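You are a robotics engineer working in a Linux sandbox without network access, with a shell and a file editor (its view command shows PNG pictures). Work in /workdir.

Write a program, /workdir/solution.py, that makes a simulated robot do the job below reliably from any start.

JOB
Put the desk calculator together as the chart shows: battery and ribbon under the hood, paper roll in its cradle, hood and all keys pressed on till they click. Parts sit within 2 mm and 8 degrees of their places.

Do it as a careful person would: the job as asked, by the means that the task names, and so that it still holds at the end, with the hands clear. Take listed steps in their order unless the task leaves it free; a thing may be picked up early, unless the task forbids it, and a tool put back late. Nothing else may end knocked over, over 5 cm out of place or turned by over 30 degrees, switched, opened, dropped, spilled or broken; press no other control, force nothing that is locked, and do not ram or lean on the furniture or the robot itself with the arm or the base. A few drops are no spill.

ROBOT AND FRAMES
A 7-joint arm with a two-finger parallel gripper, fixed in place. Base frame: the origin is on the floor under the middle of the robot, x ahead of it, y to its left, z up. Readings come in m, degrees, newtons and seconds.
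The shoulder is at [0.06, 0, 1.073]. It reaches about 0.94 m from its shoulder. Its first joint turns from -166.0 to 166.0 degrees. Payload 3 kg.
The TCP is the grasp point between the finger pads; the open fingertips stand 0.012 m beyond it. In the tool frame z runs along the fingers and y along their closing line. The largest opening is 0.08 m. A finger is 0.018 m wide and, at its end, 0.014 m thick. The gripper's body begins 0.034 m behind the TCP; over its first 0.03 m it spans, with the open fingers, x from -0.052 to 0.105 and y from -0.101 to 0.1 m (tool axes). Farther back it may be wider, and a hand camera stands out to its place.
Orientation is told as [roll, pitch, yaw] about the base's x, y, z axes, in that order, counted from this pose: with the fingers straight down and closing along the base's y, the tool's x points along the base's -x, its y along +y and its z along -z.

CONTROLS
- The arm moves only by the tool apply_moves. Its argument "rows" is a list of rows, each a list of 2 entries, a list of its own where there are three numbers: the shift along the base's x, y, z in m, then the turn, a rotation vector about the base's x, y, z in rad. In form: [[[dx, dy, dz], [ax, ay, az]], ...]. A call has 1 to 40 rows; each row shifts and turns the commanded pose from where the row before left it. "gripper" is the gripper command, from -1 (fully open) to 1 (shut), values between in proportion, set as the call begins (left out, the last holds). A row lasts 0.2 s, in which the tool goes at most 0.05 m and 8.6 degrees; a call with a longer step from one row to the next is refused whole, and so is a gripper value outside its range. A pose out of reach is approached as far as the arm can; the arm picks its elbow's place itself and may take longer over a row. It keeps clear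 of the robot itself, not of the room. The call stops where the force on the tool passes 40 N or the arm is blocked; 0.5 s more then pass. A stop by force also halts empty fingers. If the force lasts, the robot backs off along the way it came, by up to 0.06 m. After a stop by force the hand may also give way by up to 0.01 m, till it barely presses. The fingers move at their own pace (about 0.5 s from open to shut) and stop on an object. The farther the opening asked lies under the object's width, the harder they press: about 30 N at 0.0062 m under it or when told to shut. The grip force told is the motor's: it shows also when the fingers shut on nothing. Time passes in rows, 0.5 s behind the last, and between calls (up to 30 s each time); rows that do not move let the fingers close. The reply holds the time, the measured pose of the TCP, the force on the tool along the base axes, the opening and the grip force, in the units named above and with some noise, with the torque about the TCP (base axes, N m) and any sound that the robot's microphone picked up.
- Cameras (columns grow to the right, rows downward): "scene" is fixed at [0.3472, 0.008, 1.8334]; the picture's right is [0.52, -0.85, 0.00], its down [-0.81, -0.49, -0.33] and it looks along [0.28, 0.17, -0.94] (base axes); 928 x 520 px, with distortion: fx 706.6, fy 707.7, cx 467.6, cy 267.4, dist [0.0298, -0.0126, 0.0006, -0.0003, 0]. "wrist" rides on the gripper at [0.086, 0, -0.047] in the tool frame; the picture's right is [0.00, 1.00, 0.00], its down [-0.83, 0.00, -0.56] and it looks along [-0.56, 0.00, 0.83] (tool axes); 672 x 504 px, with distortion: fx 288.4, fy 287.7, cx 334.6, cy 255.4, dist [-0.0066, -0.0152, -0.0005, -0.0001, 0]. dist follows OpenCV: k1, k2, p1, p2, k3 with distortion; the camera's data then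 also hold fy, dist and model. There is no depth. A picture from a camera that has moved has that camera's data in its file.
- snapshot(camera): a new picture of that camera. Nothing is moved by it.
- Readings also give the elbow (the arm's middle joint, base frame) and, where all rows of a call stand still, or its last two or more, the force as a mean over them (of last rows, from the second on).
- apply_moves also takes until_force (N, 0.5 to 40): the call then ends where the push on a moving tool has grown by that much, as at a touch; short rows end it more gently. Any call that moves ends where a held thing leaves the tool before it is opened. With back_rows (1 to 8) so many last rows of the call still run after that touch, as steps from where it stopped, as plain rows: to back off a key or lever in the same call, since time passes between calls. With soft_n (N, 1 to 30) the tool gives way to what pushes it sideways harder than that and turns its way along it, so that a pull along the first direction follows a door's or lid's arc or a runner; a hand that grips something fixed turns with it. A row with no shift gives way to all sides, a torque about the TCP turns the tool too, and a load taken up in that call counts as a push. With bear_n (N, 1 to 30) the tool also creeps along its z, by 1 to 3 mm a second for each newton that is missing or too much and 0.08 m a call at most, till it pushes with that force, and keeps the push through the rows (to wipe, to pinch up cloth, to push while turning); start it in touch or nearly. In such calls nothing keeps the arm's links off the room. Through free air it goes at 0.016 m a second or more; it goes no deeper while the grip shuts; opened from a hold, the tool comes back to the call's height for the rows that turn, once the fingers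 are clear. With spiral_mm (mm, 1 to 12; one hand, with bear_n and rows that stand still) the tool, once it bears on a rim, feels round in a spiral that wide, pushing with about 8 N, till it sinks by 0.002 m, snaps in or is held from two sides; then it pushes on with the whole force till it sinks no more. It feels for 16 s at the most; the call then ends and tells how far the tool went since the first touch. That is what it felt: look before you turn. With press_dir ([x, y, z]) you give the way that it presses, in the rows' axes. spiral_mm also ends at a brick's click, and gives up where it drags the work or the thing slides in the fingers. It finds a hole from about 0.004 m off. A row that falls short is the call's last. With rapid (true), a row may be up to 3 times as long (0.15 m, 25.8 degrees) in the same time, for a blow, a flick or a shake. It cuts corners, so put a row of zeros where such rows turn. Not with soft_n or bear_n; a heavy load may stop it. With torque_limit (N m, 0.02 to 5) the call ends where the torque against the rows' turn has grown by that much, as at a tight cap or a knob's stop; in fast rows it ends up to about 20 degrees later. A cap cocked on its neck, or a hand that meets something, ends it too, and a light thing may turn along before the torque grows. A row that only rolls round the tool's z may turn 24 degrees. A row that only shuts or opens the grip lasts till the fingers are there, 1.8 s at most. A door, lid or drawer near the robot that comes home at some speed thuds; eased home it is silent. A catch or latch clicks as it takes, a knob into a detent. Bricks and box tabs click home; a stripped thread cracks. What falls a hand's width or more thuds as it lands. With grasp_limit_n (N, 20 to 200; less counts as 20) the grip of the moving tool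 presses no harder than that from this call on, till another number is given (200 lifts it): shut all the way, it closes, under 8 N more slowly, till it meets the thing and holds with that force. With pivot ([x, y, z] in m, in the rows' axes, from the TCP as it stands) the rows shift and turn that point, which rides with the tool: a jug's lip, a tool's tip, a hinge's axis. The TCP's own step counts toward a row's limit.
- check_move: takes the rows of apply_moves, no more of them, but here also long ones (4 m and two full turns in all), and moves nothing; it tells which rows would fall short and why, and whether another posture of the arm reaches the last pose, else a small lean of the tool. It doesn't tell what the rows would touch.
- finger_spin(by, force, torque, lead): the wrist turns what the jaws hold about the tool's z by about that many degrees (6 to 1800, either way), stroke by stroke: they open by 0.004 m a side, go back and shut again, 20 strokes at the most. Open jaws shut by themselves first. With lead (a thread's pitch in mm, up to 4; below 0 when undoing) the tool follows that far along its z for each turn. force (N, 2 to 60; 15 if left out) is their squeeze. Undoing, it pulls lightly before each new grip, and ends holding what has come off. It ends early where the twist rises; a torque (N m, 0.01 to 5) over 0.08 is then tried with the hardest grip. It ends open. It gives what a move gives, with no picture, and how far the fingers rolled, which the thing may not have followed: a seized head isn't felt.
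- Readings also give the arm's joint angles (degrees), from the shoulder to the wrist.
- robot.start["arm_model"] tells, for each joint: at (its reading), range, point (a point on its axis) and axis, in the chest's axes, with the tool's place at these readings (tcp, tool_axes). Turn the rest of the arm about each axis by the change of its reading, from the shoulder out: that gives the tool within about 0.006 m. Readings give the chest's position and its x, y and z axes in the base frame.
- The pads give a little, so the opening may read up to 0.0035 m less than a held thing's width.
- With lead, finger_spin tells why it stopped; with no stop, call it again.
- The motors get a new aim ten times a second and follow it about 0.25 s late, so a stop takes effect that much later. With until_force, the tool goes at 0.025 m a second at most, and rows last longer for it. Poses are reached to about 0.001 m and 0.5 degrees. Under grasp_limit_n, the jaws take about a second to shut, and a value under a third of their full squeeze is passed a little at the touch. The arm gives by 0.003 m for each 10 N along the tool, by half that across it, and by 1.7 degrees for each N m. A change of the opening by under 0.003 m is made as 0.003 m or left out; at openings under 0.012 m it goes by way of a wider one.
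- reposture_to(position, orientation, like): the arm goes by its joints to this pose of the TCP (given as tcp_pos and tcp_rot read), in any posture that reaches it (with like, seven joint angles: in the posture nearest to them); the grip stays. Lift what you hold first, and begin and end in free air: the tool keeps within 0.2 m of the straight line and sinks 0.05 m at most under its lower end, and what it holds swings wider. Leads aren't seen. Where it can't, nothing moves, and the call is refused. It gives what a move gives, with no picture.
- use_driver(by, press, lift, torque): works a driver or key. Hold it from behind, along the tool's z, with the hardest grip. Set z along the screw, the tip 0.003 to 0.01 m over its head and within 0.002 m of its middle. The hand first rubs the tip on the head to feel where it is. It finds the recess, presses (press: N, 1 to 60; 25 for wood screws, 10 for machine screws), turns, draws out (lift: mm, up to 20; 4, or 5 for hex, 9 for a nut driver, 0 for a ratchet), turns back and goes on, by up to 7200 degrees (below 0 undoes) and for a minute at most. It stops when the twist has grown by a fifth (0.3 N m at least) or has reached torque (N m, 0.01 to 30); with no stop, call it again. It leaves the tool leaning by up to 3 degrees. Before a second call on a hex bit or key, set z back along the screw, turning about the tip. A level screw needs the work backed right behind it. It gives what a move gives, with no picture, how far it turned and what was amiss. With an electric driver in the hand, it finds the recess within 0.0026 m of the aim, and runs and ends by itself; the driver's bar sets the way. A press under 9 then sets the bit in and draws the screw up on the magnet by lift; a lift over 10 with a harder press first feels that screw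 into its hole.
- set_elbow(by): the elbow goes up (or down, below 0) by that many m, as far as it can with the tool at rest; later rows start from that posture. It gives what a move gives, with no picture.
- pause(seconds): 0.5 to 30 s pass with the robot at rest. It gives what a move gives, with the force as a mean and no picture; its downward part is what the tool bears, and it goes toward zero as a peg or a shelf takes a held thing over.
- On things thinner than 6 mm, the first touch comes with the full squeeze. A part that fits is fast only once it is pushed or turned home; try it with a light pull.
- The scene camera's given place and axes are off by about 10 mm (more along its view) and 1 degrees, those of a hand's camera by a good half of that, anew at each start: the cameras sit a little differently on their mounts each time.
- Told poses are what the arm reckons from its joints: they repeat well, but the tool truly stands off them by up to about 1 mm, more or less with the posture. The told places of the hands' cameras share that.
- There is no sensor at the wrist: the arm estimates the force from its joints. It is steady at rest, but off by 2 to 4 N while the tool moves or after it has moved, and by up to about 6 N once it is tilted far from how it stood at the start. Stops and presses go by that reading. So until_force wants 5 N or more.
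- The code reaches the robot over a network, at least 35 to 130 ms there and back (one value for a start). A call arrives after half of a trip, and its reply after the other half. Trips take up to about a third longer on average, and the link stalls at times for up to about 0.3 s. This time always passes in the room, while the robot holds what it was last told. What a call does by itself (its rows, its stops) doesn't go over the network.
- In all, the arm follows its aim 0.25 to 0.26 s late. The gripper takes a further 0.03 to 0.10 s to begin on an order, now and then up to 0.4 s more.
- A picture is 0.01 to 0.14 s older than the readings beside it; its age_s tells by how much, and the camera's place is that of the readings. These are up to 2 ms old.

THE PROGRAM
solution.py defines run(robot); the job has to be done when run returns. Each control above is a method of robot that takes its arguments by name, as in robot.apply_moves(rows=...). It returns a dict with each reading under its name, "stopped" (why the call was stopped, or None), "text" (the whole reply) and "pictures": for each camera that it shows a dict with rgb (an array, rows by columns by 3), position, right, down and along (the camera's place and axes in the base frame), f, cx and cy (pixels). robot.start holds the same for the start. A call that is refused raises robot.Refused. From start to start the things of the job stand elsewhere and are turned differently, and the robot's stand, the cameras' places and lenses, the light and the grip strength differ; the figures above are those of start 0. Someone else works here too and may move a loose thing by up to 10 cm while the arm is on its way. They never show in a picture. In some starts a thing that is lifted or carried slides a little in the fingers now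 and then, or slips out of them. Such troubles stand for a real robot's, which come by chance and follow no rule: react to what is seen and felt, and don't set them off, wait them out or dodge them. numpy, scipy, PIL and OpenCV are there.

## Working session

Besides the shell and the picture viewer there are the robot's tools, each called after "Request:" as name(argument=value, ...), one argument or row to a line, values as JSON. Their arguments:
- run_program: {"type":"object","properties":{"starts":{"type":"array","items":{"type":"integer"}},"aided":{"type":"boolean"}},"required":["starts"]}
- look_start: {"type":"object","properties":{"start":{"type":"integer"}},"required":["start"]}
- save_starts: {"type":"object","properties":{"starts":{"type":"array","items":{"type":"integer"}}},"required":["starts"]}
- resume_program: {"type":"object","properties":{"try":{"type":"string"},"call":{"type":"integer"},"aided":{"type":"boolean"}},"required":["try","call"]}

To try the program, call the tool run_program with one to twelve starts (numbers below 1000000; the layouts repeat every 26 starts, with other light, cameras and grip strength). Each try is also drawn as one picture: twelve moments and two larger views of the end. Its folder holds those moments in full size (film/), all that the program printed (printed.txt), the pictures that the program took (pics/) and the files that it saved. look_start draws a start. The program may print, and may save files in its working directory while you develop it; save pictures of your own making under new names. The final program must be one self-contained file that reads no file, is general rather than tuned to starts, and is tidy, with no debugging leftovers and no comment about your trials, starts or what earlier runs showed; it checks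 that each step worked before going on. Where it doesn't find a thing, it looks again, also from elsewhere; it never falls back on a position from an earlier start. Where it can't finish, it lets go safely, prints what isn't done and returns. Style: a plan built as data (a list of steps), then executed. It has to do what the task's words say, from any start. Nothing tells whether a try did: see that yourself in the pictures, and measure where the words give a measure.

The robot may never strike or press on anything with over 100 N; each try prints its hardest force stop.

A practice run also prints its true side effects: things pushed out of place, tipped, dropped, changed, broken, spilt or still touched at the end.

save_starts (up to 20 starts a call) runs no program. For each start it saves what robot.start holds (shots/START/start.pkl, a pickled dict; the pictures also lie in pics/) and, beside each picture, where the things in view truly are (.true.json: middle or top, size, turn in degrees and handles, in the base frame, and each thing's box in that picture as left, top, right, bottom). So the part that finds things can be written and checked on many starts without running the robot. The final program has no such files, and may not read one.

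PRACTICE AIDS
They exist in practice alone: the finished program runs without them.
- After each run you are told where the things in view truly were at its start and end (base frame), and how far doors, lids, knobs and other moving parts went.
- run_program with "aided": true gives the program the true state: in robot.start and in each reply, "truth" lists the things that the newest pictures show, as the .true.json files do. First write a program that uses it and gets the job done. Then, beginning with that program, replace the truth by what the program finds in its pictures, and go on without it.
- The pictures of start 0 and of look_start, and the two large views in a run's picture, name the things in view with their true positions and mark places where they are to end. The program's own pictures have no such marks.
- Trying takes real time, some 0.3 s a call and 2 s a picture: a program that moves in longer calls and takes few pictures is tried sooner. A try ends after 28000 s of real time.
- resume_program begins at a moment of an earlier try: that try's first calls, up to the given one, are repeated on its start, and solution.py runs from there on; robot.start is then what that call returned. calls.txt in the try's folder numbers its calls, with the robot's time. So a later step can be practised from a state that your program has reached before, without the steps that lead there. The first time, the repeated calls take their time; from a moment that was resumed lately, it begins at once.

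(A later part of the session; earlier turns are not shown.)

```bash
cd /workdir; cat dev/x2.py; python3 dev/x2.py 029 2>&1 | cut -c1-260; for s in 54 57 59 61; do echo == $s; awk '/^ review/{f=1} f' runs/029_start$s/dev.txt | grep -B1 "('roll'" | grep fit_part | cut -c1-100 | head -4; awk '/insert:roll/{f=1} /install:1/{exit} f' runs/029_start$s/dev.txt | tail -12 | cut -c1-160; done
```

```text
# end offsets in the frame given by the seated keys' true places
exec(open('dev/lib.py').read())
for run in sys.argv[1:]:
  for d in sorted(glob.glob(f'runs/{run}*')):
    try: L=pickle.load(open(d+'/log.pkl','rb'))['log']
    except Exception: continue
    T={}
    for e in L[-2:]:
        if e['truth'] and 'review' in e['tag']: T.update({t['name']:t for t in e['truth']})
    if not T: continue
    get=lambda n:next((t for k,t in T.items() if k.startswith(NAMES[n])),None)
    ks=[(p,get(p.name)) for p in PARTS if isinstance(p,Key) and get(p.name)]
    c0=T['desk calculator']
    def F(p): return pose(p[0],p[1],0.78,p[2])
    r=least_squares(lambda q:np.concatenate([(carry(F(q),p.seat[:3,3])[:2]-t['centre'][:2])*1e3 for p,t in ks]+[[(q[2]-c0['yaw'])/1.0]]),[*c0['centre'][:2],c0['yaw']],loss='soft_l1'); C=F(r.x)
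    s=d[5:]+' calc(%.1f %.1f)'%tuple(carry(inv(C),c0['centre'])[:2]*1e3)
    for n,ref in(('battery',(65,-65,45.2)),('ribbon',(65,-13,45.2)),('roll',(65,66,62))):
        t=get(n)
        if t: s+=' | %s (%4.1f %4.1f %4.1f) y%3.0f t%d'%(n[:3],*(carry(inv(C),t['centre'])*1e3-ref),(t['yaw']-r.x[2]+90)%180-90,t['tilt'] if n!='roll' else 0)
    ys=[round((t['yaw']-r.x[2]+180)%360-180) for p,t in ks]
    print(s,'| keys',sorted(ys,key=abs)[::-1][:4],'zmax',max(t['centre'][2] for p,t in ks),len(ks))
029_start42 calc(-0.5 -0.0) | bat (-0.5 -0.2 -0.2) y -0 t0 | rib (-0.4  0.1 -0.2) y -0 t0 | rol ( 0.4 -0.4 -0.0) y -0 t0 | keys [2, 1, 1, -1] zmax 0.828 12
029_start51 calc(-1.0 0.0) | bat ( 0.0  0.0 -0.2) y  0 t0 | rib ( 0.0 -0.0 -0.2) y  0 t0 | rol ( 0.0  0.0 -0.0) y  0 t0 | keys [1, -1, 0, 0] zmax 0.828 12
029_start52 calc(-1.0 0.4) | bat (-0.4 -0.6 -0.2) y  0 t0 | rib (-0.8 -0.3 -0.2) y  0 t0 | rol (-0.0 -0.1 -0.0) y  0 t0 | keys [-1, -1, -1, -1] zmax 0.828 12
029_start54 calc(-0.8 -0.4) | bat (-0.2 -0.4 -0.2) y  0 t0 | rib (-0.1  0.1 -0.2) y  0 t0 | rol (-0.0 -0.1 -0.0) y  0 t0 | keys [-1, -1, -1, -1] zmax 0.828 12
029_start55 calc(-0.4 0.1) | bat ( 0.2  0.5 -0.2) y -0 t1 | rib ( 1.0  0.2 -0.2) y -0 t0 | rol (-0.1  0.4 -0.0) y -0 t0 | keys [1, 1, 0, 0] zmax 0.828 12
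029_start56 calc(-1.4 0.5) | bat (-0.9  0.4 -0.2) y  0 t0 | rib (-0.6  0.3 -0.2) y  0 t0 | rol (-0.7  0.8 -0.0) y  0 t0 | keys [2, 1, -1, 1] zmax 0.828 12
029_start57 calc(-1.4 -0.2) | bat (-0.6  0.5 -0.2) y  1 t1 | rib ( 0.1  0.1 -0.2) y  0 t0 | rol ( 0.0  0.3 -0.0) y  0 t0 | keys [1, 1, -1, 0] zmax 0.828 12
029_start58 calc(-1.3 -0.4) | bat (-0.6 -1.2 -0.2) y -0 t0 | rib (-0.5  0.6 -0.2) y -0 t0 | rol ( 0.2  0.1 -0.0) y -0 t0 | keys [-2, -2, 0, 0] zmax 0.828 12
029_start59 calc(-0.8 0.2) | bat (-0.3  0.6 -0.2) y  0 t0 | rib (-0.2  0.2 -0.2) y  0 t0 | rol ( 0.3 -0.3 -0.0) y  0 t0 | keys [-1, 1, -1, 1] zmax 0.828 12
029_start60 calc(-1.1 0.4) | bat (-1.1  0.3 -0.2) y -0 t0 | rib ( 0.4  0.7 -0.2) y -0 t0 | rol (-0.3  0.1 -0.0) y -0 t0 | keys [2, -1, 0, 0] zmax 0.828 12
029_start61 calc(-0.6 -0.1) | bat ( 0.1 -0.9 -0.2) y -0 t0 | rib ( 0.8 -1.3 -0.2) y -0 t0 | rol ( 0.2 -0.4 -0.0) y -0 t0 | keys [-2, 1, 1, 0] zmax 0.828 12
029_start62 calc(-0.6 -0.0) | bat (-0.7 -0.2 -0.2) y  0 t0 | rib (-0.7 -0.6 -0.2) y  0 t0 | rol ( 0.3 -0.4 -0.0) y  0 t0 | keys [-3, -2, -1, -1] zmax 0.828 12
== 54
     -> fit_part ('[1.02 1.90 -0.37 | 2.1 -0.1 -0.0]', 0.88, -0.05)
     -> fit_part ('[0.53 1.01 0.29 | 1.6 0.1 -0.0]', 0.88, -0.06)
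   #140 look 47
     -> fit_part ('[-0.07 0.07 0.34 | 1.1 -0.1 0.0]', 1.0, 0.25)
     -> fit_calculator ('[0.12 -0.49 -0.00 | 0.0 0.0 0.0]', 0.97, 38)
   #141 t242 n1   [64.81 65.72 101.09 | 0.4 -0.1 89.9] e(-0.3 0.1 -0.4) w56.5 F(-0 -1 1) q(16 20 -97)  
   #142 t246 n15  uf [65.07 65.89 80.89 | 0.4 -0.1 89.9] e(-0.0 0.3 0.4) w56.5 F(-0 -1 0) q(16 19 -96)  
   #143 t247 n1 op64  [64.99 65.83 80.89 | -0.1 -0.2 89.9] e(-0.1 0.3 0.4) w63.4 F(-1 -1 -1) q(16 19 -96)  
   #144 t248 n4   [65.17 65.45 135.49 | 0.2 -0.0 90.0] e(0.1 -0.2 -0.0) w63.4 F(1 -0 -1) q(14 21 -98)  
  inspect:roll real 345
   #145 look 48
     -> fit_calculator ('[-0.13 0.23 -0.65 | 0.0 -0.0 -0.1]', 0.98, 46)
     -> fit_part ('[0.17 0.58 0.41 | 0.3 -0.1 -0.1]', 0.96, -0.1)
     -> seen_near_seat ('roll', True)
== 57
     -> fit_part ('[2.04 1.03 -0.00 | 1.1 -0.1 0.2]', 0.8, 0.2)
     -> fit_part ('[1.77 0.62 0.06 | 0.6 -0.0 0.3]', 0.73, 0.19)
   #124 look 39
     -> fit_part ('[0.39 -0.10 -0.12 | 2.7 0.1 0.1]', 0.97, 0.24)
     -> fit_calculator ('[0.68 -0.02 -0.00 | 0.0 0.0 -0.1]', 1.0, 38)
   #125 t202 n1   [64.94 67.44 102.85 | -0.1 -0.1 90.1] e(0.4 0.7 1.1) w56.7 F(0 1 -0) q(9 10 -23)  
   #126 t206 n16  uf [64.24 66.79 81.44 | -0.0 -0.1 90.1] e(-0.3 -0.0 0.7) w56.7 F(-1 1 2) q(9 10 -23)  
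   #127 t207 n1 op64  [64.39 66.93 80.45 | -0.0 -0.0 90.1] e(-0.2 0.1 -0.2) w63.5 F(-0 1 1) q(9 10 -23)  
   #128 t208 n4   [64.21 66.65 135.54 | -0.0 -0.0 90.1] e(-0.4 -0.1 -0.1) w63.5 F(-1 1 1) q(9 11 -24)  
  inspect:roll real 278
   #129 look 40
     -> fit_calculator ('[-0.05 0.08 -0.40 | 0.0 -0.0 0.0]', 0.98, 45)
     -> fit_part ('[-0.21 0.51 0.55 | 0.3 0.2 0.2]', 0.79, -0.05)
     -> seen_near_seat ('roll', True)
== 59
     -> fit_part ('[1.82 1.22 0.10 | 0.6 0.4 0.5]', 0.73, 0.3)
     -> fit_part ('[2.31 1.08 -0.04 | 0.8 -0.4 -0.1]', 0.82, 0.27)
     -> fit_part ('[2.33 1.28 -0.02 | 0.9 -0.3 0.1]', 0.68, 0.27)
     -> fit_part ('[2.29 1.21 -0.01 | 0.8 -0.0 -0.0]', 0.8, 0.28)
   #190 look 53
     -> fit_part ('[-0.15 1.72 0.27 | 2.7 0.1 0.3]', 0.88, 0.24)
     -> fit_calculator ('[-0.08 0.00 0.00 | 0.0 0.0 -0.1]', 1.0, 41)
   #191 t325 n1   [65.26 66.87 101.36 | 0.2 -0.1 90.0] e(0.3 0.5 -0.2) w56.3 F(0 -0 0) q(21 -0 -25)  
   #192 t329 n15  uf [64.97 66.47 81.96 | -0.1 0.2 90.0] e(0.1 0.1 1.4) w56.3 F(3 1 4) q(21 -0 -24)  
   #193 t330 n1 op63  [64.97 66.33 80.56 | -0.1 0.2 90.0] e(0.1 -0.0 0.0) w63.3 F(0 0 2) q(21 -0 -24)  
   #194 t331 n4   [64.98 65.84 135.56 | -0.1 0.2 90.0] e(0.1 -0.4 0.0) w63.3 F(0 -1 1) q(21 -0 -24)  
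  inspect:roll real 425
   #195 look 54
     -> fit_calculator ('[-0.09 0.26 -0.68 | 0.0 -0.0 0.1]', 0.98, 48)
     -> fit_part ('[0.27 0.68 0.54 | 0.4 0.6 0.4]', 0.76, -0.07)
     -> seen_near_seat ('roll', True)
== 61
     -> fit_part ('[1.61 1.21 -0.18 | 0.9 -0.6 -0.0]', 0.84, 0.25)
     -> fit_part ('[1.50 0.99 -0.06 | 0.8 -0.6 0.1]', 0.88, 0.26)
   #134 look 43
     -> fit_part ('[-0.27 -0.12 -0.12 | 2.7 -0.2 0.2]', 1.0, 0.33)
     -> fit_calculator ('[0.34 -0.11 0.00 | 0.0 0.0 -0.1]', 0.98, 40)
   #135 t246 n1   [65.53 66.39 101.41 | 0.1 -0.1 90.0] e(0.2 -0.1 0.4) w56.4 F(0 2 -2) q(30 3 -12)  
   #136 t249 n16  uf [65.89 66.74 80.91 | 0.1 -0.1 90.0] e(0.5 0.3 0.9) w56.4 F(-2 0 0) q(30 3 -12)  
   #137 t250 n1 op63  [65.68 66.67 80.01 | 0.1 -0.1 90.0] e(0.3 0.2 0.0) w63.6 F(-1 2 -3) q(30 3 -12)  
   #138 t252 n4   [65.23 66.40 134.91 | 0.1 -0.1 90.0] e(-0.1 -0.1 -0.1) w63.6 F(-2 2 -3) q(29 3 -12)  
  inspect:roll real 395
   #139 look 44
     -> fit_calculator ('[-0.11 0.03 -0.34 | 0.0 0.0 -0.1]', 1.0, 50)
     -> fit_part ('[0.42 0.93 0.54 | 1.3 -0.1 -0.0]', 0.87, 0.12)
     -> seen_near_seat ('roll', True)
```

```bash
cd /workdir && for s in 42 59; do echo == $s; awk '/install:roll/{f=1} /install:1/{exit} f' runs/029_start$s/dev.txt | grep -v "notice\|look \|real " | cut -c1-200; done; echo; grep -B14 -A3 "TROUBLE pick:6" runs/029_start42/dev.txt | cut -c1-170; grep -B16 "TROUBLE insert:battery" runs/029_start52/dev.txt | cut -c1-170
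```

```text
== 42
     -> plan_grip ('[0.00 0.00 41.00 | 0.0 0.0 90.0]', 'seat', 69, 7)
   #162 t299 n18 op69  [-391.98 1.30 141.14 | 0.2 0.2 -155.0] e(-0.1 0.2 -0.1) w69.0 F(1 1 -1) q(43 30 -78)  
   #164 t302 n5   [-337.27 26.66 82.32 | -0.2 -0.0 -155.1] e(0.2 -0.2 -0.1) w69.0 F(0 1 -1) q(42 25 -82)  
     -> examine ('roll', 0.99, '[-0.04 0.02 -0.23 | 0.0 -0.0 -0.0]')
     -> examine ('roll', 0.96, '[-0.05 -0.29 0.31 | 0.0 -0.0 0.1]')
   #166 t304 n1   [-337.26 26.82 69.72 | -0.1 -0.0 -155.1] e(0.3 0.1 0.5) w69.0 F(2 0 -1) q(42 24 -82)  
   #167 t306 n9  uf [-337.73 26.50 40.82 | -0.1 -0.0 -155.1] e(-0.2 -0.2 -0.4) w69.0 F(1 -0 -1) q(43 23 -81)  
   #168 t307 n1 op0  [-337.66 26.57 40.92 | -0.1 -0.0 -155.1] e(-0.2 -0.1 -0.3) w56.4 F(1 -0 -1) q(43 23 -81)  
     -> pick [0.00 0.19 40.72 | 0.0 0.0 90.0]True
   #169 t314 n28   [64.88 66.47 112.22 | 0.0 0.0 90.1] e(-0.1 0.3 -0.0) w56.1 F(1 1 -1) q(28 1 -16)  
     -> fit_part ('[-0.17 0.86 -3.69 | 1.4 0.1 0.2]', 0.45, 0.19)
     -> fit_calculator ('[0.09 -0.30 0.00 | 0.0 0.0 -0.0]', 0.97, 39)
   #171 t315 n1   [65.21 65.95 100.62 | 0.0 0.0 90.1] e(0.2 -0.2 -0.6) w56.1 F(-0 0 -2) q(28 1 -16)  
   #172 t318 n15  uf [65.15 65.75 86.92 | 0.0 0.0 90.1] e(0.1 -0.4 6.7) w56.1 F(-1 1 1) q(30 -1 -17)  TOUCH  12: the force on the tool changed b
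   #173 t322 n3  spiral [64.86 64.34 87.91 | -0.2 -0.8 89.6] e(-0.1 -1.8 1.0) w56.1 F(-1 1 5) q(30 -1 -16)  stopped in row 3: it sank and bears again, or is held from two sides; the commanded pose is 
   #174 t322 n2   [64.86 64.34 87.91 | -0.2 -0.8 89.6] e(0.0 0.0 0.0) w56.1 F(1 1 -1) q(30 -1 -16)  
     TROUBLE insert:roll the roll does not go in
     TROUBLE install:roll the roll does not go in
   #175 t324 n2   [64.83 64.30 118.51 | -0.2 -0.8 89.6] e(-0.0 -0.0 0.6) w56.1 F(0 0 -1) q(30 -1 -16)  
     -> free_place ('[712.93 252.71 780.11 | 0.0 0.0 -45.2]', '[712.93 252.71 780.11 | 0.0 0.0 -45.2]')
   #176 t326 n10   [164.97 72.09 52.91 | -0.2 -0.2 89.6] e(0.1 -0.1 -0.0) w56.1 F(0 1 -1) q(22 -1 -24)  
   #177 t328 n8  uf [165.19 72.17 47.31 | -0.2 -0.2 89.7] e(0.3 -0.0 6.9) w56.1 F(1 -0 0) q(22 -1 -24)  TOUCH  7: the force on the tool changed by
   #178 t329 n1 op66  [165.26 72.24 47.31 | -0.2 -0.2 89.6] e(0.4 0.1 0.0) w66.3 F(1 0 -0) q(22 -1 -24)  
   #179 t330 n3   [165.08 72.05 87.21 | -0.2 -0.2 89.6] e(0.2 -0.1 -0.1) w66.3 F(-0 1 -1) q(22 -1 -24)  
     -> plan_grip ('[0.00 0.00 41.00 | 0.0 0.0 90.0]', 'seat', 69, 7)
   #180 t332 n5 op69  [164.84 132.03 140.68 | -0.2 -0.2 89.6] e(-0.3 0.1 -0.6) w69.4 F(-0 1 -0) q(24 -1 -22)  
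   #182 t334 n5   [164.44 71.00 82.71 | 0.0 -0.1 90.0] e(-0.7 -0.2 0.3) w69.4 F(0 1 -1) q(22 -1 -24)  
     -> examine ('roll', 0.98, '[0.00 -0.05 0.53 | 0.1 0.0 -0.1]')
     -> examine ('roll', 0.94, '[0.03 -0.21 0.28 | 0.0 -0.0 -0.2]')
   #184 t336 n1   [165.38 71.65 70.91 | 0.0 -0.1 90.0] e(0.2 0.4 0.9) w69.4 F(0 1 -1) q(22 -1 -24)  
   #185 t338 n9  uf [165.05 71.04 41.71 | 0.0 0.0 90.0] e(-0.1 -0.2 -0.3) w69.4 F(0 0 0) q(22 -1 -24)  
   #186 t339 n1 op0  [164.91 71.04 41.81 | 0.0 0.0 90.0] e(-0.3 -0.2 -0.2) w56.4 F(0 0 0) q(22 -1 -24)  
     -> pick [-0.00 -0.19 40.85 | 0.0 0.0 90.0]True
   #187 t342 n12   [65.19 65.37 112.12 | 0.0 0.0 90.0] e(0.2 -0.4 -0.2) w56.4 F(0 0 -1) q(28 1 -16)  
     -> fit_part ('[-0.01 0.90 -0.28 | 4.6 0.0 0.1]', 0.83, 0.26)
     -> fit_calculator ('[-0.00 -0.22 0.00 | 0.0 0.0 -0.0]', 0.97, 39)
   #189 t343 n1   [65.05 66.61 101.32 | 0.0 0.0 90.1] e(0.1 0.1 -0.0) w56.4 F(-1 1 0) q(28 1 -16)  
   #190 t347 n15  uf [65.14 66.84 81.92 | 0.0 -0.1 90.1] e(0.1 0.4 1.6) w56.4 F(-1 1 4) q(28 1 -16)  
   #191 t348 n1 op63  [65.07 66.63 81.72 | 0.0 0.0 90.1] e(0.1 0.1 1.4) w63.2 F(0 1 0) q(28 1 -16)  
   #192 t350 n4   [64.59 66.43 135.52 | 0.0 0.0 90.1] e(-0.4 0.0 0.2) w63.2 F(1 1 -0) q(28 1 -16)  
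     -> fit_calculator ('[-0.03 0.28 -0.13 | 0.0 -0.0 -0.0]', 0.98, 47)
     -> fit_part ('[-0.00 0.62 0.57 | 0.7 -0.2 0.2]', 0.85, 0.1)
     -> seen_near_seat ('roll', True)
== 59
     -> plan_grip ('[0.00 0.00 41.00 | 0.0 0.0 90.0]', 'seat', 69, 7)
   #136 t227 n23 op69  [-392.71 -78.54 141.83 | -0.2 0.1 -113.2] e(-0.0 0.4 0.5) w68.9 F(1 0 -0) q(27 38 -131)  
   #138 t230 n5   [-369.10 -22.98 82.21 | -0.0 -0.1 -113.3] e(0.1 0.2 -0.4) w68.9 F(1 -0 1) q(29 31 -127)  
     -> examine ('roll', 0.86, '[0.14 0.01 0.10 | 0.0 -0.0 -0.0]')
     -> examine ('roll', 0.71, '[0.15 0.09 -0.09 | 0.0 0.0 -0.0]')
   #140 t232 n1   [-370.02 -23.46 69.71 | -0.0 -0.1 -113.3] e(-0.5 -0.1 -0.0) w68.9 F(0 -1 3) q(30 30 -126)  
   #141 t234 n8  uf [-369.25 -23.07 41.61 | -0.0 -0.1 -113.3] e(0.3 0.3 -0.1) w68.9 F(-1 0 2) q(32 28 -124)  
   #142 t236 n1 op0  [-369.25 -23.07 41.61 | -0.0 -0.1 -113.3] e(0.3 0.2 -0.1) w56.3 F(-1 1 2) q(32 28 -124)  
     -> pick [-0.00 -0.34 40.88 | 0.0 0.0 90.0]True
   #143 t242 n28   [64.83 65.87 112.26 | 0.2 0.0 89.8] e(-0.2 0.3 -0.1) w56.3 F(1 0 2) q(25 -5 -27)  
     -> fit_part ('[0.22 0.67 -3.98 | 4.1 0.3 -0.3]', 0.42, 0.16)
     -> fit_calculator ('[0.37 -0.21 -0.00 | 0.0 0.0 -0.0]', 0.98, 40)
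   #145 t243 n1   [65.25 65.57 101.06 | 0.1 -0.1 90.1] e(0.3 -0.1 -0.3) w56.3 F(1 -0 0) q(25 -5 -27)  
   #146 t247 n15  uf [65.11 67.15 88.56 | 0.1 -0.1 90.1] e(0.1 1.5 8.2) w56.3 F(1 0 2) q(25 -5 -27)  TOUCH  13: the force on the tool changed b
   #147 t254 n3  spiral [66.03 65.24 88.86 | 0.0 -0.9 90.1] e(1.0 -0.4 0.3) w56.3 F(2 0 6) q(24 -4 -27)  stopped in row 3: it sank and bears again, or is held from two sides; the commanded pose is now
   #148 t255 n2   [65.96 65.45 88.76 | 0.0 -0.9 90.1] e(-0.1 0.2 -0.1) w56.3 F(1 -0 1) q(24 -4 -27)  
     TROUBLE insert:roll the roll does not go in
     TROUBLE install:roll the roll does not go in
   #149 t256 n2   [65.61 65.34 118.26 | 0.0 -0.9 90.1] e(-0.4 0.1 -0.6) w56.3 F(0 -1 0) q(24 -4 -27)  
     -> free_place ('[772.36 107.57 779.42 | 0.0 0.0 -44.9]', '[772.36 107.57 779.42 | 0.0 0.0 -44.9]')
   #150 t260 n12   [208.05 13.08 52.88 | -0.1 -0.4 90.1] e(-0.2 0.0 -0.0) w56.3 F(0 1 0) q(13 -5 -39)  
   #151 t261 n8  uf [208.76 14.08 48.18 | 0.2 -0.1 90.1] e(0.5 1.0 7.8) w56.3 F(0 1 2) q(12 -5 -39)  TOUCH  6: the force on the tool changed by
   #152 t262 n1 op66  [207.98 13.30 48.38 | 0.2 -0.1 90.1] e(-0.2 0.3 0.2) w66.1 F(0 1 2) q(12 -5 -39)  
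   #153 t264 n3   [207.85 12.97 88.28 | 0.2 -0.1 90.1] e(-0.4 -0.0 0.1) w66.1 F(0 -0 -1) q(12 -5 -39)  
     -> plan_grip ('[0.00 0.00 41.00 | 0.0 0.0 90.0]', 'seat', 69, 7)
   #154 t265 n5 op69  [208.38 72.93 140.96 | 0.2 -0.1 90.1] e(0.2 -0.3 -0.1) w69.3 F(-0 0 0) q(14 -4 -36)  
   #156 t268 n5   [208.91 12.62 81.98 | 0.2 -0.1 90.1] e(0.4 0.8 -0.3) w69.3 F(0 0 1) q(12 -4 -39)  
     -> examine ('roll', 0.98, '[0.01 -0.04 0.15 | 0.0 0.0 0.1]')
     -> examine ('roll', 0.96, '[0.04 -0.30 0.37 | 0.0 0.0 0.1]')
   #158 t270 n1   [208.41 12.42 69.68 | -0.3 0.0 90.5] e(-0.1 0.5 0.2) w69.3 F(0 -0 1) q(12 -4 -39)  
   #159 t272 n9  uf [208.12 12.32 41.28 | -0.3 -0.1 90.4] e(-0.4 0.4 -0.2) w69.3 F(0 -1 2) q(12 -4 -39)  
   #160 t274 n1 op0  [208.05 12.25 41.38 | -0.3 -0.1 90.4] e(-0.4 0.3 -0.1) w56.3 F(0 -1 1) q(12 -4 -39)  
     -> pick [0.00 0.31 40.92 | 0.0 0.0 90.0]True
   #161 t276 n14   [139.63 38.22 111.32 | -0.3 -0.1 90.4] e(74.6 -28.0 -1.1) w0.0 F(-1 -1 0) q(17 -4 -32)  stopped in row 8: the held thing left the tool; the commanded pose is now the measured one
     TROUBLE insert:roll a move was stopped: stopped in row 8: the held thing left the tool; the commanded pose is now the measured one
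     TROUBLE install:roll a move was stopped: stopped in row 8: the held thing left the tool; the commanded pose is now the measured one
   #162 t278 n7 op80  [139.70 37.37 170.62 | 0.0 -0.1 59.2] e(0.1 -0.8 0.6) w79.8 F(0 -0 -0) q(22 -9 -3)  
     -> plan_grip ('[0.00 0.00 41.00 | 0.0 0.0 -90.0]', 'seat', 63, 7)
   #164 t281 n7 op63  [149.07 90.01 141.49 | -0.0 -0.3 94.4] e(-0.3 0.4 0.1) w62.6 F(-0 0 1) q(17 -2 -35)  
   #166 t284 n5   [153.76 29.62 82.31 | 0.3 0.0 94.5] e(-0.0 -0.4 -0.3) w62.6 F(0 0 1) q(14 -2 -38)  
     -> examine ('roll', 0.88, '[-0.06 0.02 -0.54 | 0.1 -0.0 0.1]')
     -> examine ('roll', 1.0, '[-0.18 0.77 0.80 | 0.0 -0.1 -0.0]')
   #168 t285 n1   [153.90 29.78 69.71 | -0.0 -0.2 95.0] e(0.1 -0.1 0.6) w62.6 F(1 -0 2) q(14 -2 -38)  
   #169 t288 n9  uf [154.39 30.17 40.91 | 0.1 -0.1 94.8] e(0.6 0.2 -0.2) w62.6 F(0 0 2) q(14 -2 -38)  
   #170 t289 n1 op0  [154.39 30.17 41.01 | 0.2 -0.2 94.8] e(0.6 0.2 -0.1) w56.3 F(1 0 2) q(14 -2 -38)  
     -> pick [-0.00 -0.19 40.90 | 0.0 0.0 -90.0]True
   #171 t292 n11   [65.04 66.48 111.56 | 0.0 0.2 90.0] e(0.0 0.3 -0.8) w56.3 F(0 -1 1) q(22 -1 -25)  
     -> fit_part ('[-0.10 0.56 -2.19 | -0.4 0.0 0.2]', 0.98, 0.21)
     -> fit_calculator ('[0.10 0.09 0.00 | 0.0 0.0 0.0]', 1.0, 40)
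   #173 t293 n1   [65.18 67.72 102.16 | 0.0 0.2 89.9] e(0.4 0.6 0.8) w56.3 F(1 -0 -1) q(23 -3 -25)  
   #174 t297 n16  uf [65.10 66.68 84.16 | 0.0 0.3 90.0] e(0.4 -0.5 3.8) w56.3 F(-1 -1 2) q(23 -2 -25)  TOUCH  15: the force on the tool changed b
   #175 t301 n3  spiral [64.82 63.15 85.26 | -0.3 -1.3 89.4] e(0.1 -4.0 1.1) w56.3 F(-0 -0 6) q(23 -2 -25)  stopped in row 3: it sank and bears again, or is held from two sides; the commanded pose is 
   #176 t302 n2   [64.89 63.22 85.16 | -0.3 -1.3 89.4] e(0.1 0.1 -0.1) w56.3 F(0 0 0) q(23 -2 -25)  
     TROUBLE insert:roll the roll does not go in
     TROUBLE install:roll the roll does not go in
   #177 t303 n2   [64.68 63.25 114.86 | -0.3 -1.3 89.4] e(-0.1 0.1 -0.4) w56.3 F(-0 -1 -0) q(23 -2 -25)  
     -> free_place ('[772.36 167.57 779.42 | 0.0 0.0 134.5]', '[772.36 167.57 779.42 | 0.0 0.0 134.5]')
   #178 t306 n10   [165.15 57.51 53.05 | -0.1 -0.3 89.5] e(-0.4 0.6 0.1) w56.3 F(0 -0 1) q(15 -3 -33)  
   #179 t309 n8  uf [165.85 57.52 43.85 | 0.0 -0.3 89.5] e(0.3 0.6 3.4) w56.3 F(0 -0 2) q(15 -2 -33)  TOUCH  8: the force on the tool changed by
   #180 t310 n1 op66  [165.85 57.52 43.75 | 0.0 -0.3 89.5] e(0.4 0.6 -0.1) w66.5 F(1 -0 2) q(15 -2 -33)  
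   #181 t311 n3   [165.79 57.54 83.95 | 0.0 -0.3 89.5] e(0.3 0.6 0.1) w66.5 F(1 0 1) q(15 -2 -32)  
     -> plan_grip ('[0.00 0.00 41.00 | 0.0 0.0 -90.0]', 'seat', 69, 7)
   #182 t312 n5 op69  [165.99 115.45 140.82 | 0.0 -0.3 89.5] e(-0.4 -0.1 -0.3) w69.6 F(-0 0 2) q(17 -2 -30)  
   #184 t315 n5   [166.21 56.13 82.74 | 0.0 -0.3 89.5] e(0.3 0.3 0.2) w69.6 F(0 0 1) q(15 -2 -32)  
     -> examine ('roll', 1.0, '[-0.06 0.05 -0.05 | 0.0 -0.0 0.1]')
     -> examine ('roll', 0.98, '[-0.08 0.58 0.61 | 0.0 -0.0 0.0]')
   #186 t317 n1   [166.21 56.28 70.14 | -0.1 -0.3 89.5] e(0.3 0.6 0.7) w69.6 F(1 -1 3) q(15 -2 -32)  
   #187 t319 n9  uf [166.42 56.11 41.24 | 0.0 -0.3 89.5] e(0.5 0.4 -0.2) w69.6 F(-0 -1 0) q(15 -2 -32)  
   #188 t321 n1 op0  [166.35 55.90 41.54 | 0.3 0.1 89.5] e(0.4 0.2 0.1) w56.3 F(0 -0 1) q(14 -2 -32)  
     -> pick [-0.00 -0.17 41.09 | 0.0 0.0 -90.0]True
   #189 t324 n12   [65.03 66.44 112.26 | 0.2 0.0 89.9] e(0.0 0.3 -0.3) w56.3 F(1 -1 0) q(21 -0 -25)  
     -> fit_part ('[-0.15 1.72 0.27 | 2.7 0.1 0.3]', 0.88, 0.24)
     -> fit_calculator ('[-0.08 0.00 0.00 | 0.0 0.0 -0.1]', 1.0, 41)
   #191 t325 n1   [65.26 66.87 101.36 | 0.2 -0.1 90.0] e(0.3 0.5 -0.2) w56.3 F(0 -0 0) q(21 -0 -25)  
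   #192 t329 n15  uf [64.97 66.47 81.96 | -0.1 0.2 90.0] e(0.1 0.1 1.4) w56.3 F(3 1 4) q(21 -0 -24)  
   #193 t330 n1 op63  [64.97 66.33 80.56 | -0.1 0.2 90.0] e(0.1 -0.0 0.0) w63.3 F(0 0 2) q(21 -0 -24)  
   #194 t331 n4   [64.98 65.84 135.56 | -0.1 0.2 90.0] e(0.1 -0.4 0.0) w63.3 F(0 -1 1) q(21 -0 -24)  
     -> fit_calculator ('[-0.09 0.26 -0.68 | 0.0 -0.0 0.1]', 0.98, 48)
     -> fit_part ('[0.27 0.68 0.54 | 0.4 0.6 0.4]', 0.76, -0.07)
     -> seen_near_seat ('roll', True)

  pick:6 real 988
   approach:6 real 988
     -> plan_grip ('[0.00 0.00 21.10 | 0.0 0.0 0.0]', 'seat', 31, 2)
   #443 t767 n16 op31  [170.18 -105.15 121.20 | 0.0 -0.1 -167.5] e(0.4 -0.1 0.1) w30.9 F(-0 0 -1) q(-3 16 -130)  
   #444 look 105
     -> notice 6:0.86
   #445 t769 n5   [228.66 -91.13 51.04 | 0.0 0.0 -167.0] e(-0.1 -0.2 0.1) w30.9 F(0 0 -2) q(-4 12 -132)  
   #446 look 106
     -> examine ('6', 0.87, '[-0.16 0.05 1.34 | 0.1 -0.0 -0.6]')
     -> examine ('6', 0.88, '[-0.05 -0.01 0.10 | 0.0 0.0 -0.4]')
   #447 t770 n1   [228.95 -90.85 39.24 | 0.0 0.0 -167.5] e(0.0 0.2 -0.0) w30.9 F(0 -0 -1) q(-3 12 -131)  
   #448 t772 n6  uf [228.82 -90.01 21.84 | 0.0 0.0 -167.5] e(-0.1 1.0 -0.4) w30.9 F(1 0 0) q(-3 11 -130)  
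   #449 t773 n1 op0  [228.96 -89.86 22.34 | 0.0 0.1 -167.5] e(0.0 1.1 0.1) w25.8 F(-0 -0 2) q(-3 11 -130)  stopped in row 1: the force on the tool passed its limit at 40 
   #450 t774 n1 op27  [228.75 -90.08 21.94 | 0.1 0.0 -167.5] e(-0.2 -0.2 -0.4) w26.9 F(1 -0 -1) q(-3 11 -130)  
     TROUBLE pick:6 the fingers missed the 6
     TROUBLE install:6 the fingers missed the 6
 recover real 997
   #451 t775 n2   [228.38 -90.28 51.94 | 0.0 0.1 -167.5] e(-0.6 -0.4 -0.4) w26.9 F(0 -0 -2) q(-4 13 -131)  
   #63 look 26
     -> examine ('battery', 0.95, '[-0.04 -0.06 0.75 | -0.1 -0.0 -0.1]')
     -> examine ('battery', 0.94, '[-0.04 0.43 -0.53 | -0.1 -0.0 -0.0]')
   #64 t97 n1   [262.07 0.38 42.49 | -0.0 0.1 -147.0] e(-0.2 0.0 0.1) w38.9 F(-0 1 0) q(-12 23 -152)  
   #65 t99 n7  uf [262.43 0.87 21.89 | -0.0 0.1 -147.0] e(0.2 0.5 0.5) w38.9 F(-0 0 1) q(-11 23 -152)  
   #66 t100 n1 op0  [262.57 0.87 21.39 | -0.0 0.1 -147.5] e(0.3 0.5 0.0) w25.5 F(-0 -0 1) q(-11 23 -152)  
     -> pick [-0.00 -0.54 20.94 | 0.0 0.0 90.0]True
  insert:battery real 134
   #67 t105 n20   [65.23 -66.87 80.40 | 0.2 -0.0 90.0] e(0.2 0.4 0.3) w25.2 F(1 0 0) q(9 6 -27)  
   #68 look 27
     -> fit_part ('[0.04 0.18 -2.49 | 1.9 -0.0 0.5]', 0.96, 0.74)
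     -> fit_calculator ('[0.03 0.01 0.60 | 0.0 0.0 0.1]', 0.95, 84)
   #69 t106 n1   [65.39 -65.49 69.48 | -0.2 -0.3 89.9] e(0.5 0.7 0.3) w25.2 F(1 0 1) q(9 6 -27)  
   #70 t108 n10  uf [65.17 -66.13 61.18 | -0.2 -0.3 89.9] e(0.3 0.1 4.0) w25.2 F(-0 0 2) q(9 6 -26)  TOUCH  9: the force on the tool changed by
   #71 t114 n3  spiral [64.10 -68.60 59.78 | -0.1 -0.7 89.1] e(-0.8 -2.4 -1.4) w25.2 F(-1 -0 6) q(9 6 -26)  stopped in row 3: it sank and bears again, or is held from two
   #72 t115 n2   [64.10 -68.60 59.78 | -0.1 -0.7 89.1] e(0.0 0.0 0.0) w25.2 F(-0 2 -0) q(9 6 -26)  
     TROUBLE insert:battery the battery does not go in
```

```bash
cd /workdir; ls; cat mk.sh; wc -l src/*; ls runs | tail -5
```

```text
__pycache__
dev
mk.sh
pics
runs
shots
solution.py
src
start0
#!/bin/sh
cd /workdir; cat src/*.py > solution.py; for f in "$@"; do cat $f >> solution.py; done; python3 -m py_compile solution.py
   16 src/00_head.py
   97 src/10_geometry.py
   41 src/20_models.py
  149 src/25_parts.py
  143 src/30_picture.py
  119 src/35_edges.py
  124 src/40_sight.py
  101 src/45_strays.py
  185 src/50_arm.py
  306 src/60_desk.py
  466 src/70_job.py
   56 src/80_plan.py
 1803 total
029_start58
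029_start59
029_start60
029_start61
029_start62
```

```bash
cd /workdir; cat src/00_head.py src/10_geometry.py src/20_models.py
```

```text
"""Put the desk calculator together as its chart shows."""

from collections import Counter
from dataclasses import dataclass
from functools import lru_cache, reduce
from itertools import islice, product

import cv2
import numpy as np
from numpy.linalg import inv
from scipy.interpolate import CubicSpline
from scipy.ndimage import maximum_filter1d
from scipy.optimize import least_squares, minimize
from scipy.spatial import ConvexHull, Delaunay, cKDTree
from scipy.spatial.transform import Rotation
from scipy.special import ndtr

# ---------------------------------------------------------------- geometry

MM = 0.001
UP = np.array([0.0, 0.0, 1.0])


def pose(x=0.0, y=0.0, z=0.0, yaw=0.0, pitch=0.0, roll=0.0):
    """A 4 x 4 transform; the angles are in degrees."""
    result = np.eye(4)
    result[:3, :3] = Rotation.from_euler("xyz", [roll, pitch, yaw], degrees=True).as_matrix()
    result[:3, 3] = x, y, z
    return result


def twist(step):
    """The transform of a shift (m) and a rotation vector (rad)."""
    result = np.eye(4)
    result[:3, :3] = cv2.Rodrigues(np.array(step[3:], float))[0]
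    result[:3, 3] = step[:3]
    return result


def untwist(transform):
    return np.r_[transform[:3, 3], Rotation.from_matrix(transform[:3, :3]).as_rotvec()]


def carry(transform, points):
    return np.asarray(points) @ transform[:3, :3].T + transform[:3, 3]


def raised(transform, height):
    result = transform.copy()
    result[2, 3] += height
    return result


def yaw_of(transform):
    return np.degrees(np.arctan2(-transform[0, 1], transform[1, 1]))


def tilt_of(transform):
    return np.degrees(np.arccos(np.clip(transform[2, 2], -1, 1)))


def apart(a, b):
    """The level distance between two poses."""
    return np.linalg.norm(a[:2, 3] - b[:2, 3])


def tilt_and_turn(a, b):
    """The angle between two poses, in degrees."""
    return np.degrees(np.linalg.norm(untwist(inv(a) @ b)[3:]))


def unit(vectors):
    return vectors / (np.linalg.norm(vectors, axis=-1, keepdims=True) + 1e-12)


def normalised(values):
    return unit(values - values.mean(-1, keepdims=True))


def grid(*axes):
    return np.stack(np.meshgrid(*axes, indexing="ij"), -1).reshape(-1, len(axes))


class Box:
    """A box between two corners (mm) in a frame."""

    def __init__(self, low, high, frame=np.eye(4)):
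        self.low, self.high, self.frame = np.array(low) * MM, np.array(high) * MM, frame

    def at(self, frame):
        return Box(self.low / MM, self.high / MM, frame @ self.frame)

    def corners(self, inset=0.0):
        return carry(self.frame, grid(*zip(self.low + inset, self.high - inset)))

    def points(self, spacing):
        counts = np.ceil((self.high - self.low) / spacing).astype(int) + 1
        points = grid(*map(np.linspace, self.low, self.high, counts))
        return carry(self.frame, points[((points == self.low) | (points == self.high)).any(1)])

    def distance(self, points):
        """How far points lie outside the box; below zero inside."""
        local = carry(inv(self.frame), points)
        over = np.maximum(self.low - local, local - self.high)
        return np.linalg.norm(np.maximum(over, 0), axis=-1) + np.minimum(over.max(-1), 0)

    def hides(self, eye, points, margin=0.0):
        """Which points the box covers when they are seen from the eye."""
        start = carry(inv(self.frame), eye)
        way = carry(inv(self.frame), points) - start + 1e-12
        a, b = (self.low - margin - start) / way, (self.high + margin - start) / way
        enter, leave = np.minimum(a, b).max(-1), np.maximum(a, b).min(-1)
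        return (enter < leave) & (enter < 1) & (leave > 0)

# ---------------------------------------------------------------- the robot and the fixed things (mm)

SHOULDER = np.array([0.06, 0.0, 1.073])
UPPER_ARM, FOREARM, FOREARM_KINK = 0.3266, 0.3928, np.radians(12.1)
WRIST_OFFSET, HAND_LENGTH = 0.088, 0.207
FINGERS_DOWN = np.diag([-1.0, 1.0, -1.0, 1.0])
FINGERTIP = 12 * MM
FULL_OPENING = 80 * MM
CAMERA_OFFSET = 86 * MM
HAND_BODY = [Box((-22, -102, -64), (22, 102, -34)), Box((-33, -104, -125), (33, 104, -64)),
             Box((-53, -26, -105), (0, 26, -34)), Box((66, -20, -80), (106, 20, -34)),
             Box((20, -10, -125), (90, 10, -65)), Box((-55, -55, -290), (55, 55, -125))]


def azimuth(point):
    """The direction in which the robot faces a point."""
    return np.degrees(np.arctan2(point[1] - SHOULDER[1], point[0] - SHOULDER[0]))


def finger_boxes(opening):
    half = opening / 2 / MM
    steps = [(-6, 12, 9, 14.5), (-12, -6, 9, 18), (-18, -12, 9, 22), (-40, -18, 11, 26.5)]
    return [Box((-side, low, back), (side, high, front)) for back, front, side, thick in steps
            for low, high in ((half, half + thick), (-half - thick, -half))]


NOMINAL_DESK = 0.78
DECK = Box((-105, -102.5, 0), (105, 102.5, 36))
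PLATE = Box((-98, -98, 36.5), (20, 20, 36.6))
STEM = [Box((-5, -5, -5), (5, 5, 0)), Box((-2, -2, 0), (2, 2, 9))]  # about the seat of its key
BAY = Box((43, -94, 36), (87, 14, 43.4))
DISPLAY = [Box((-98, 0, -21), (20, 42.5, 0), pose(0, 40 * MM, 36 * MM, roll=45)), Box((-98, 70, 36), (20, 98, 66))]
CRADLE = Box((32, 45, 36), (98, 86, 56))

CHART_LEAN = 60.0
CHART = Box((-206, 0, -6), (206, 298, 0), twist([0, 0, 0, np.radians(CHART_LEAN), 0, 0]))
CHART_BERTH = Box((-212, 0, -6), (212, 304, 6), CHART.frame)
CHART_PRINT = [((-206, 0, 206, 298), 1.0), ((-192, 12, 54, 252), 0.6), ((-177, 188, -51, 231), 0.15),
               ((-26, 183, 42, 236), 1.0), ((-182, 18, -44, 155), 0.3), ((-177, 23, -83, 150), 0.75),
               ((-21, 18, 39, 153), 0.95), ((-9, 90, 26, 141), 0.15), ((-6, 28, 24, 79), 0.2)]
```

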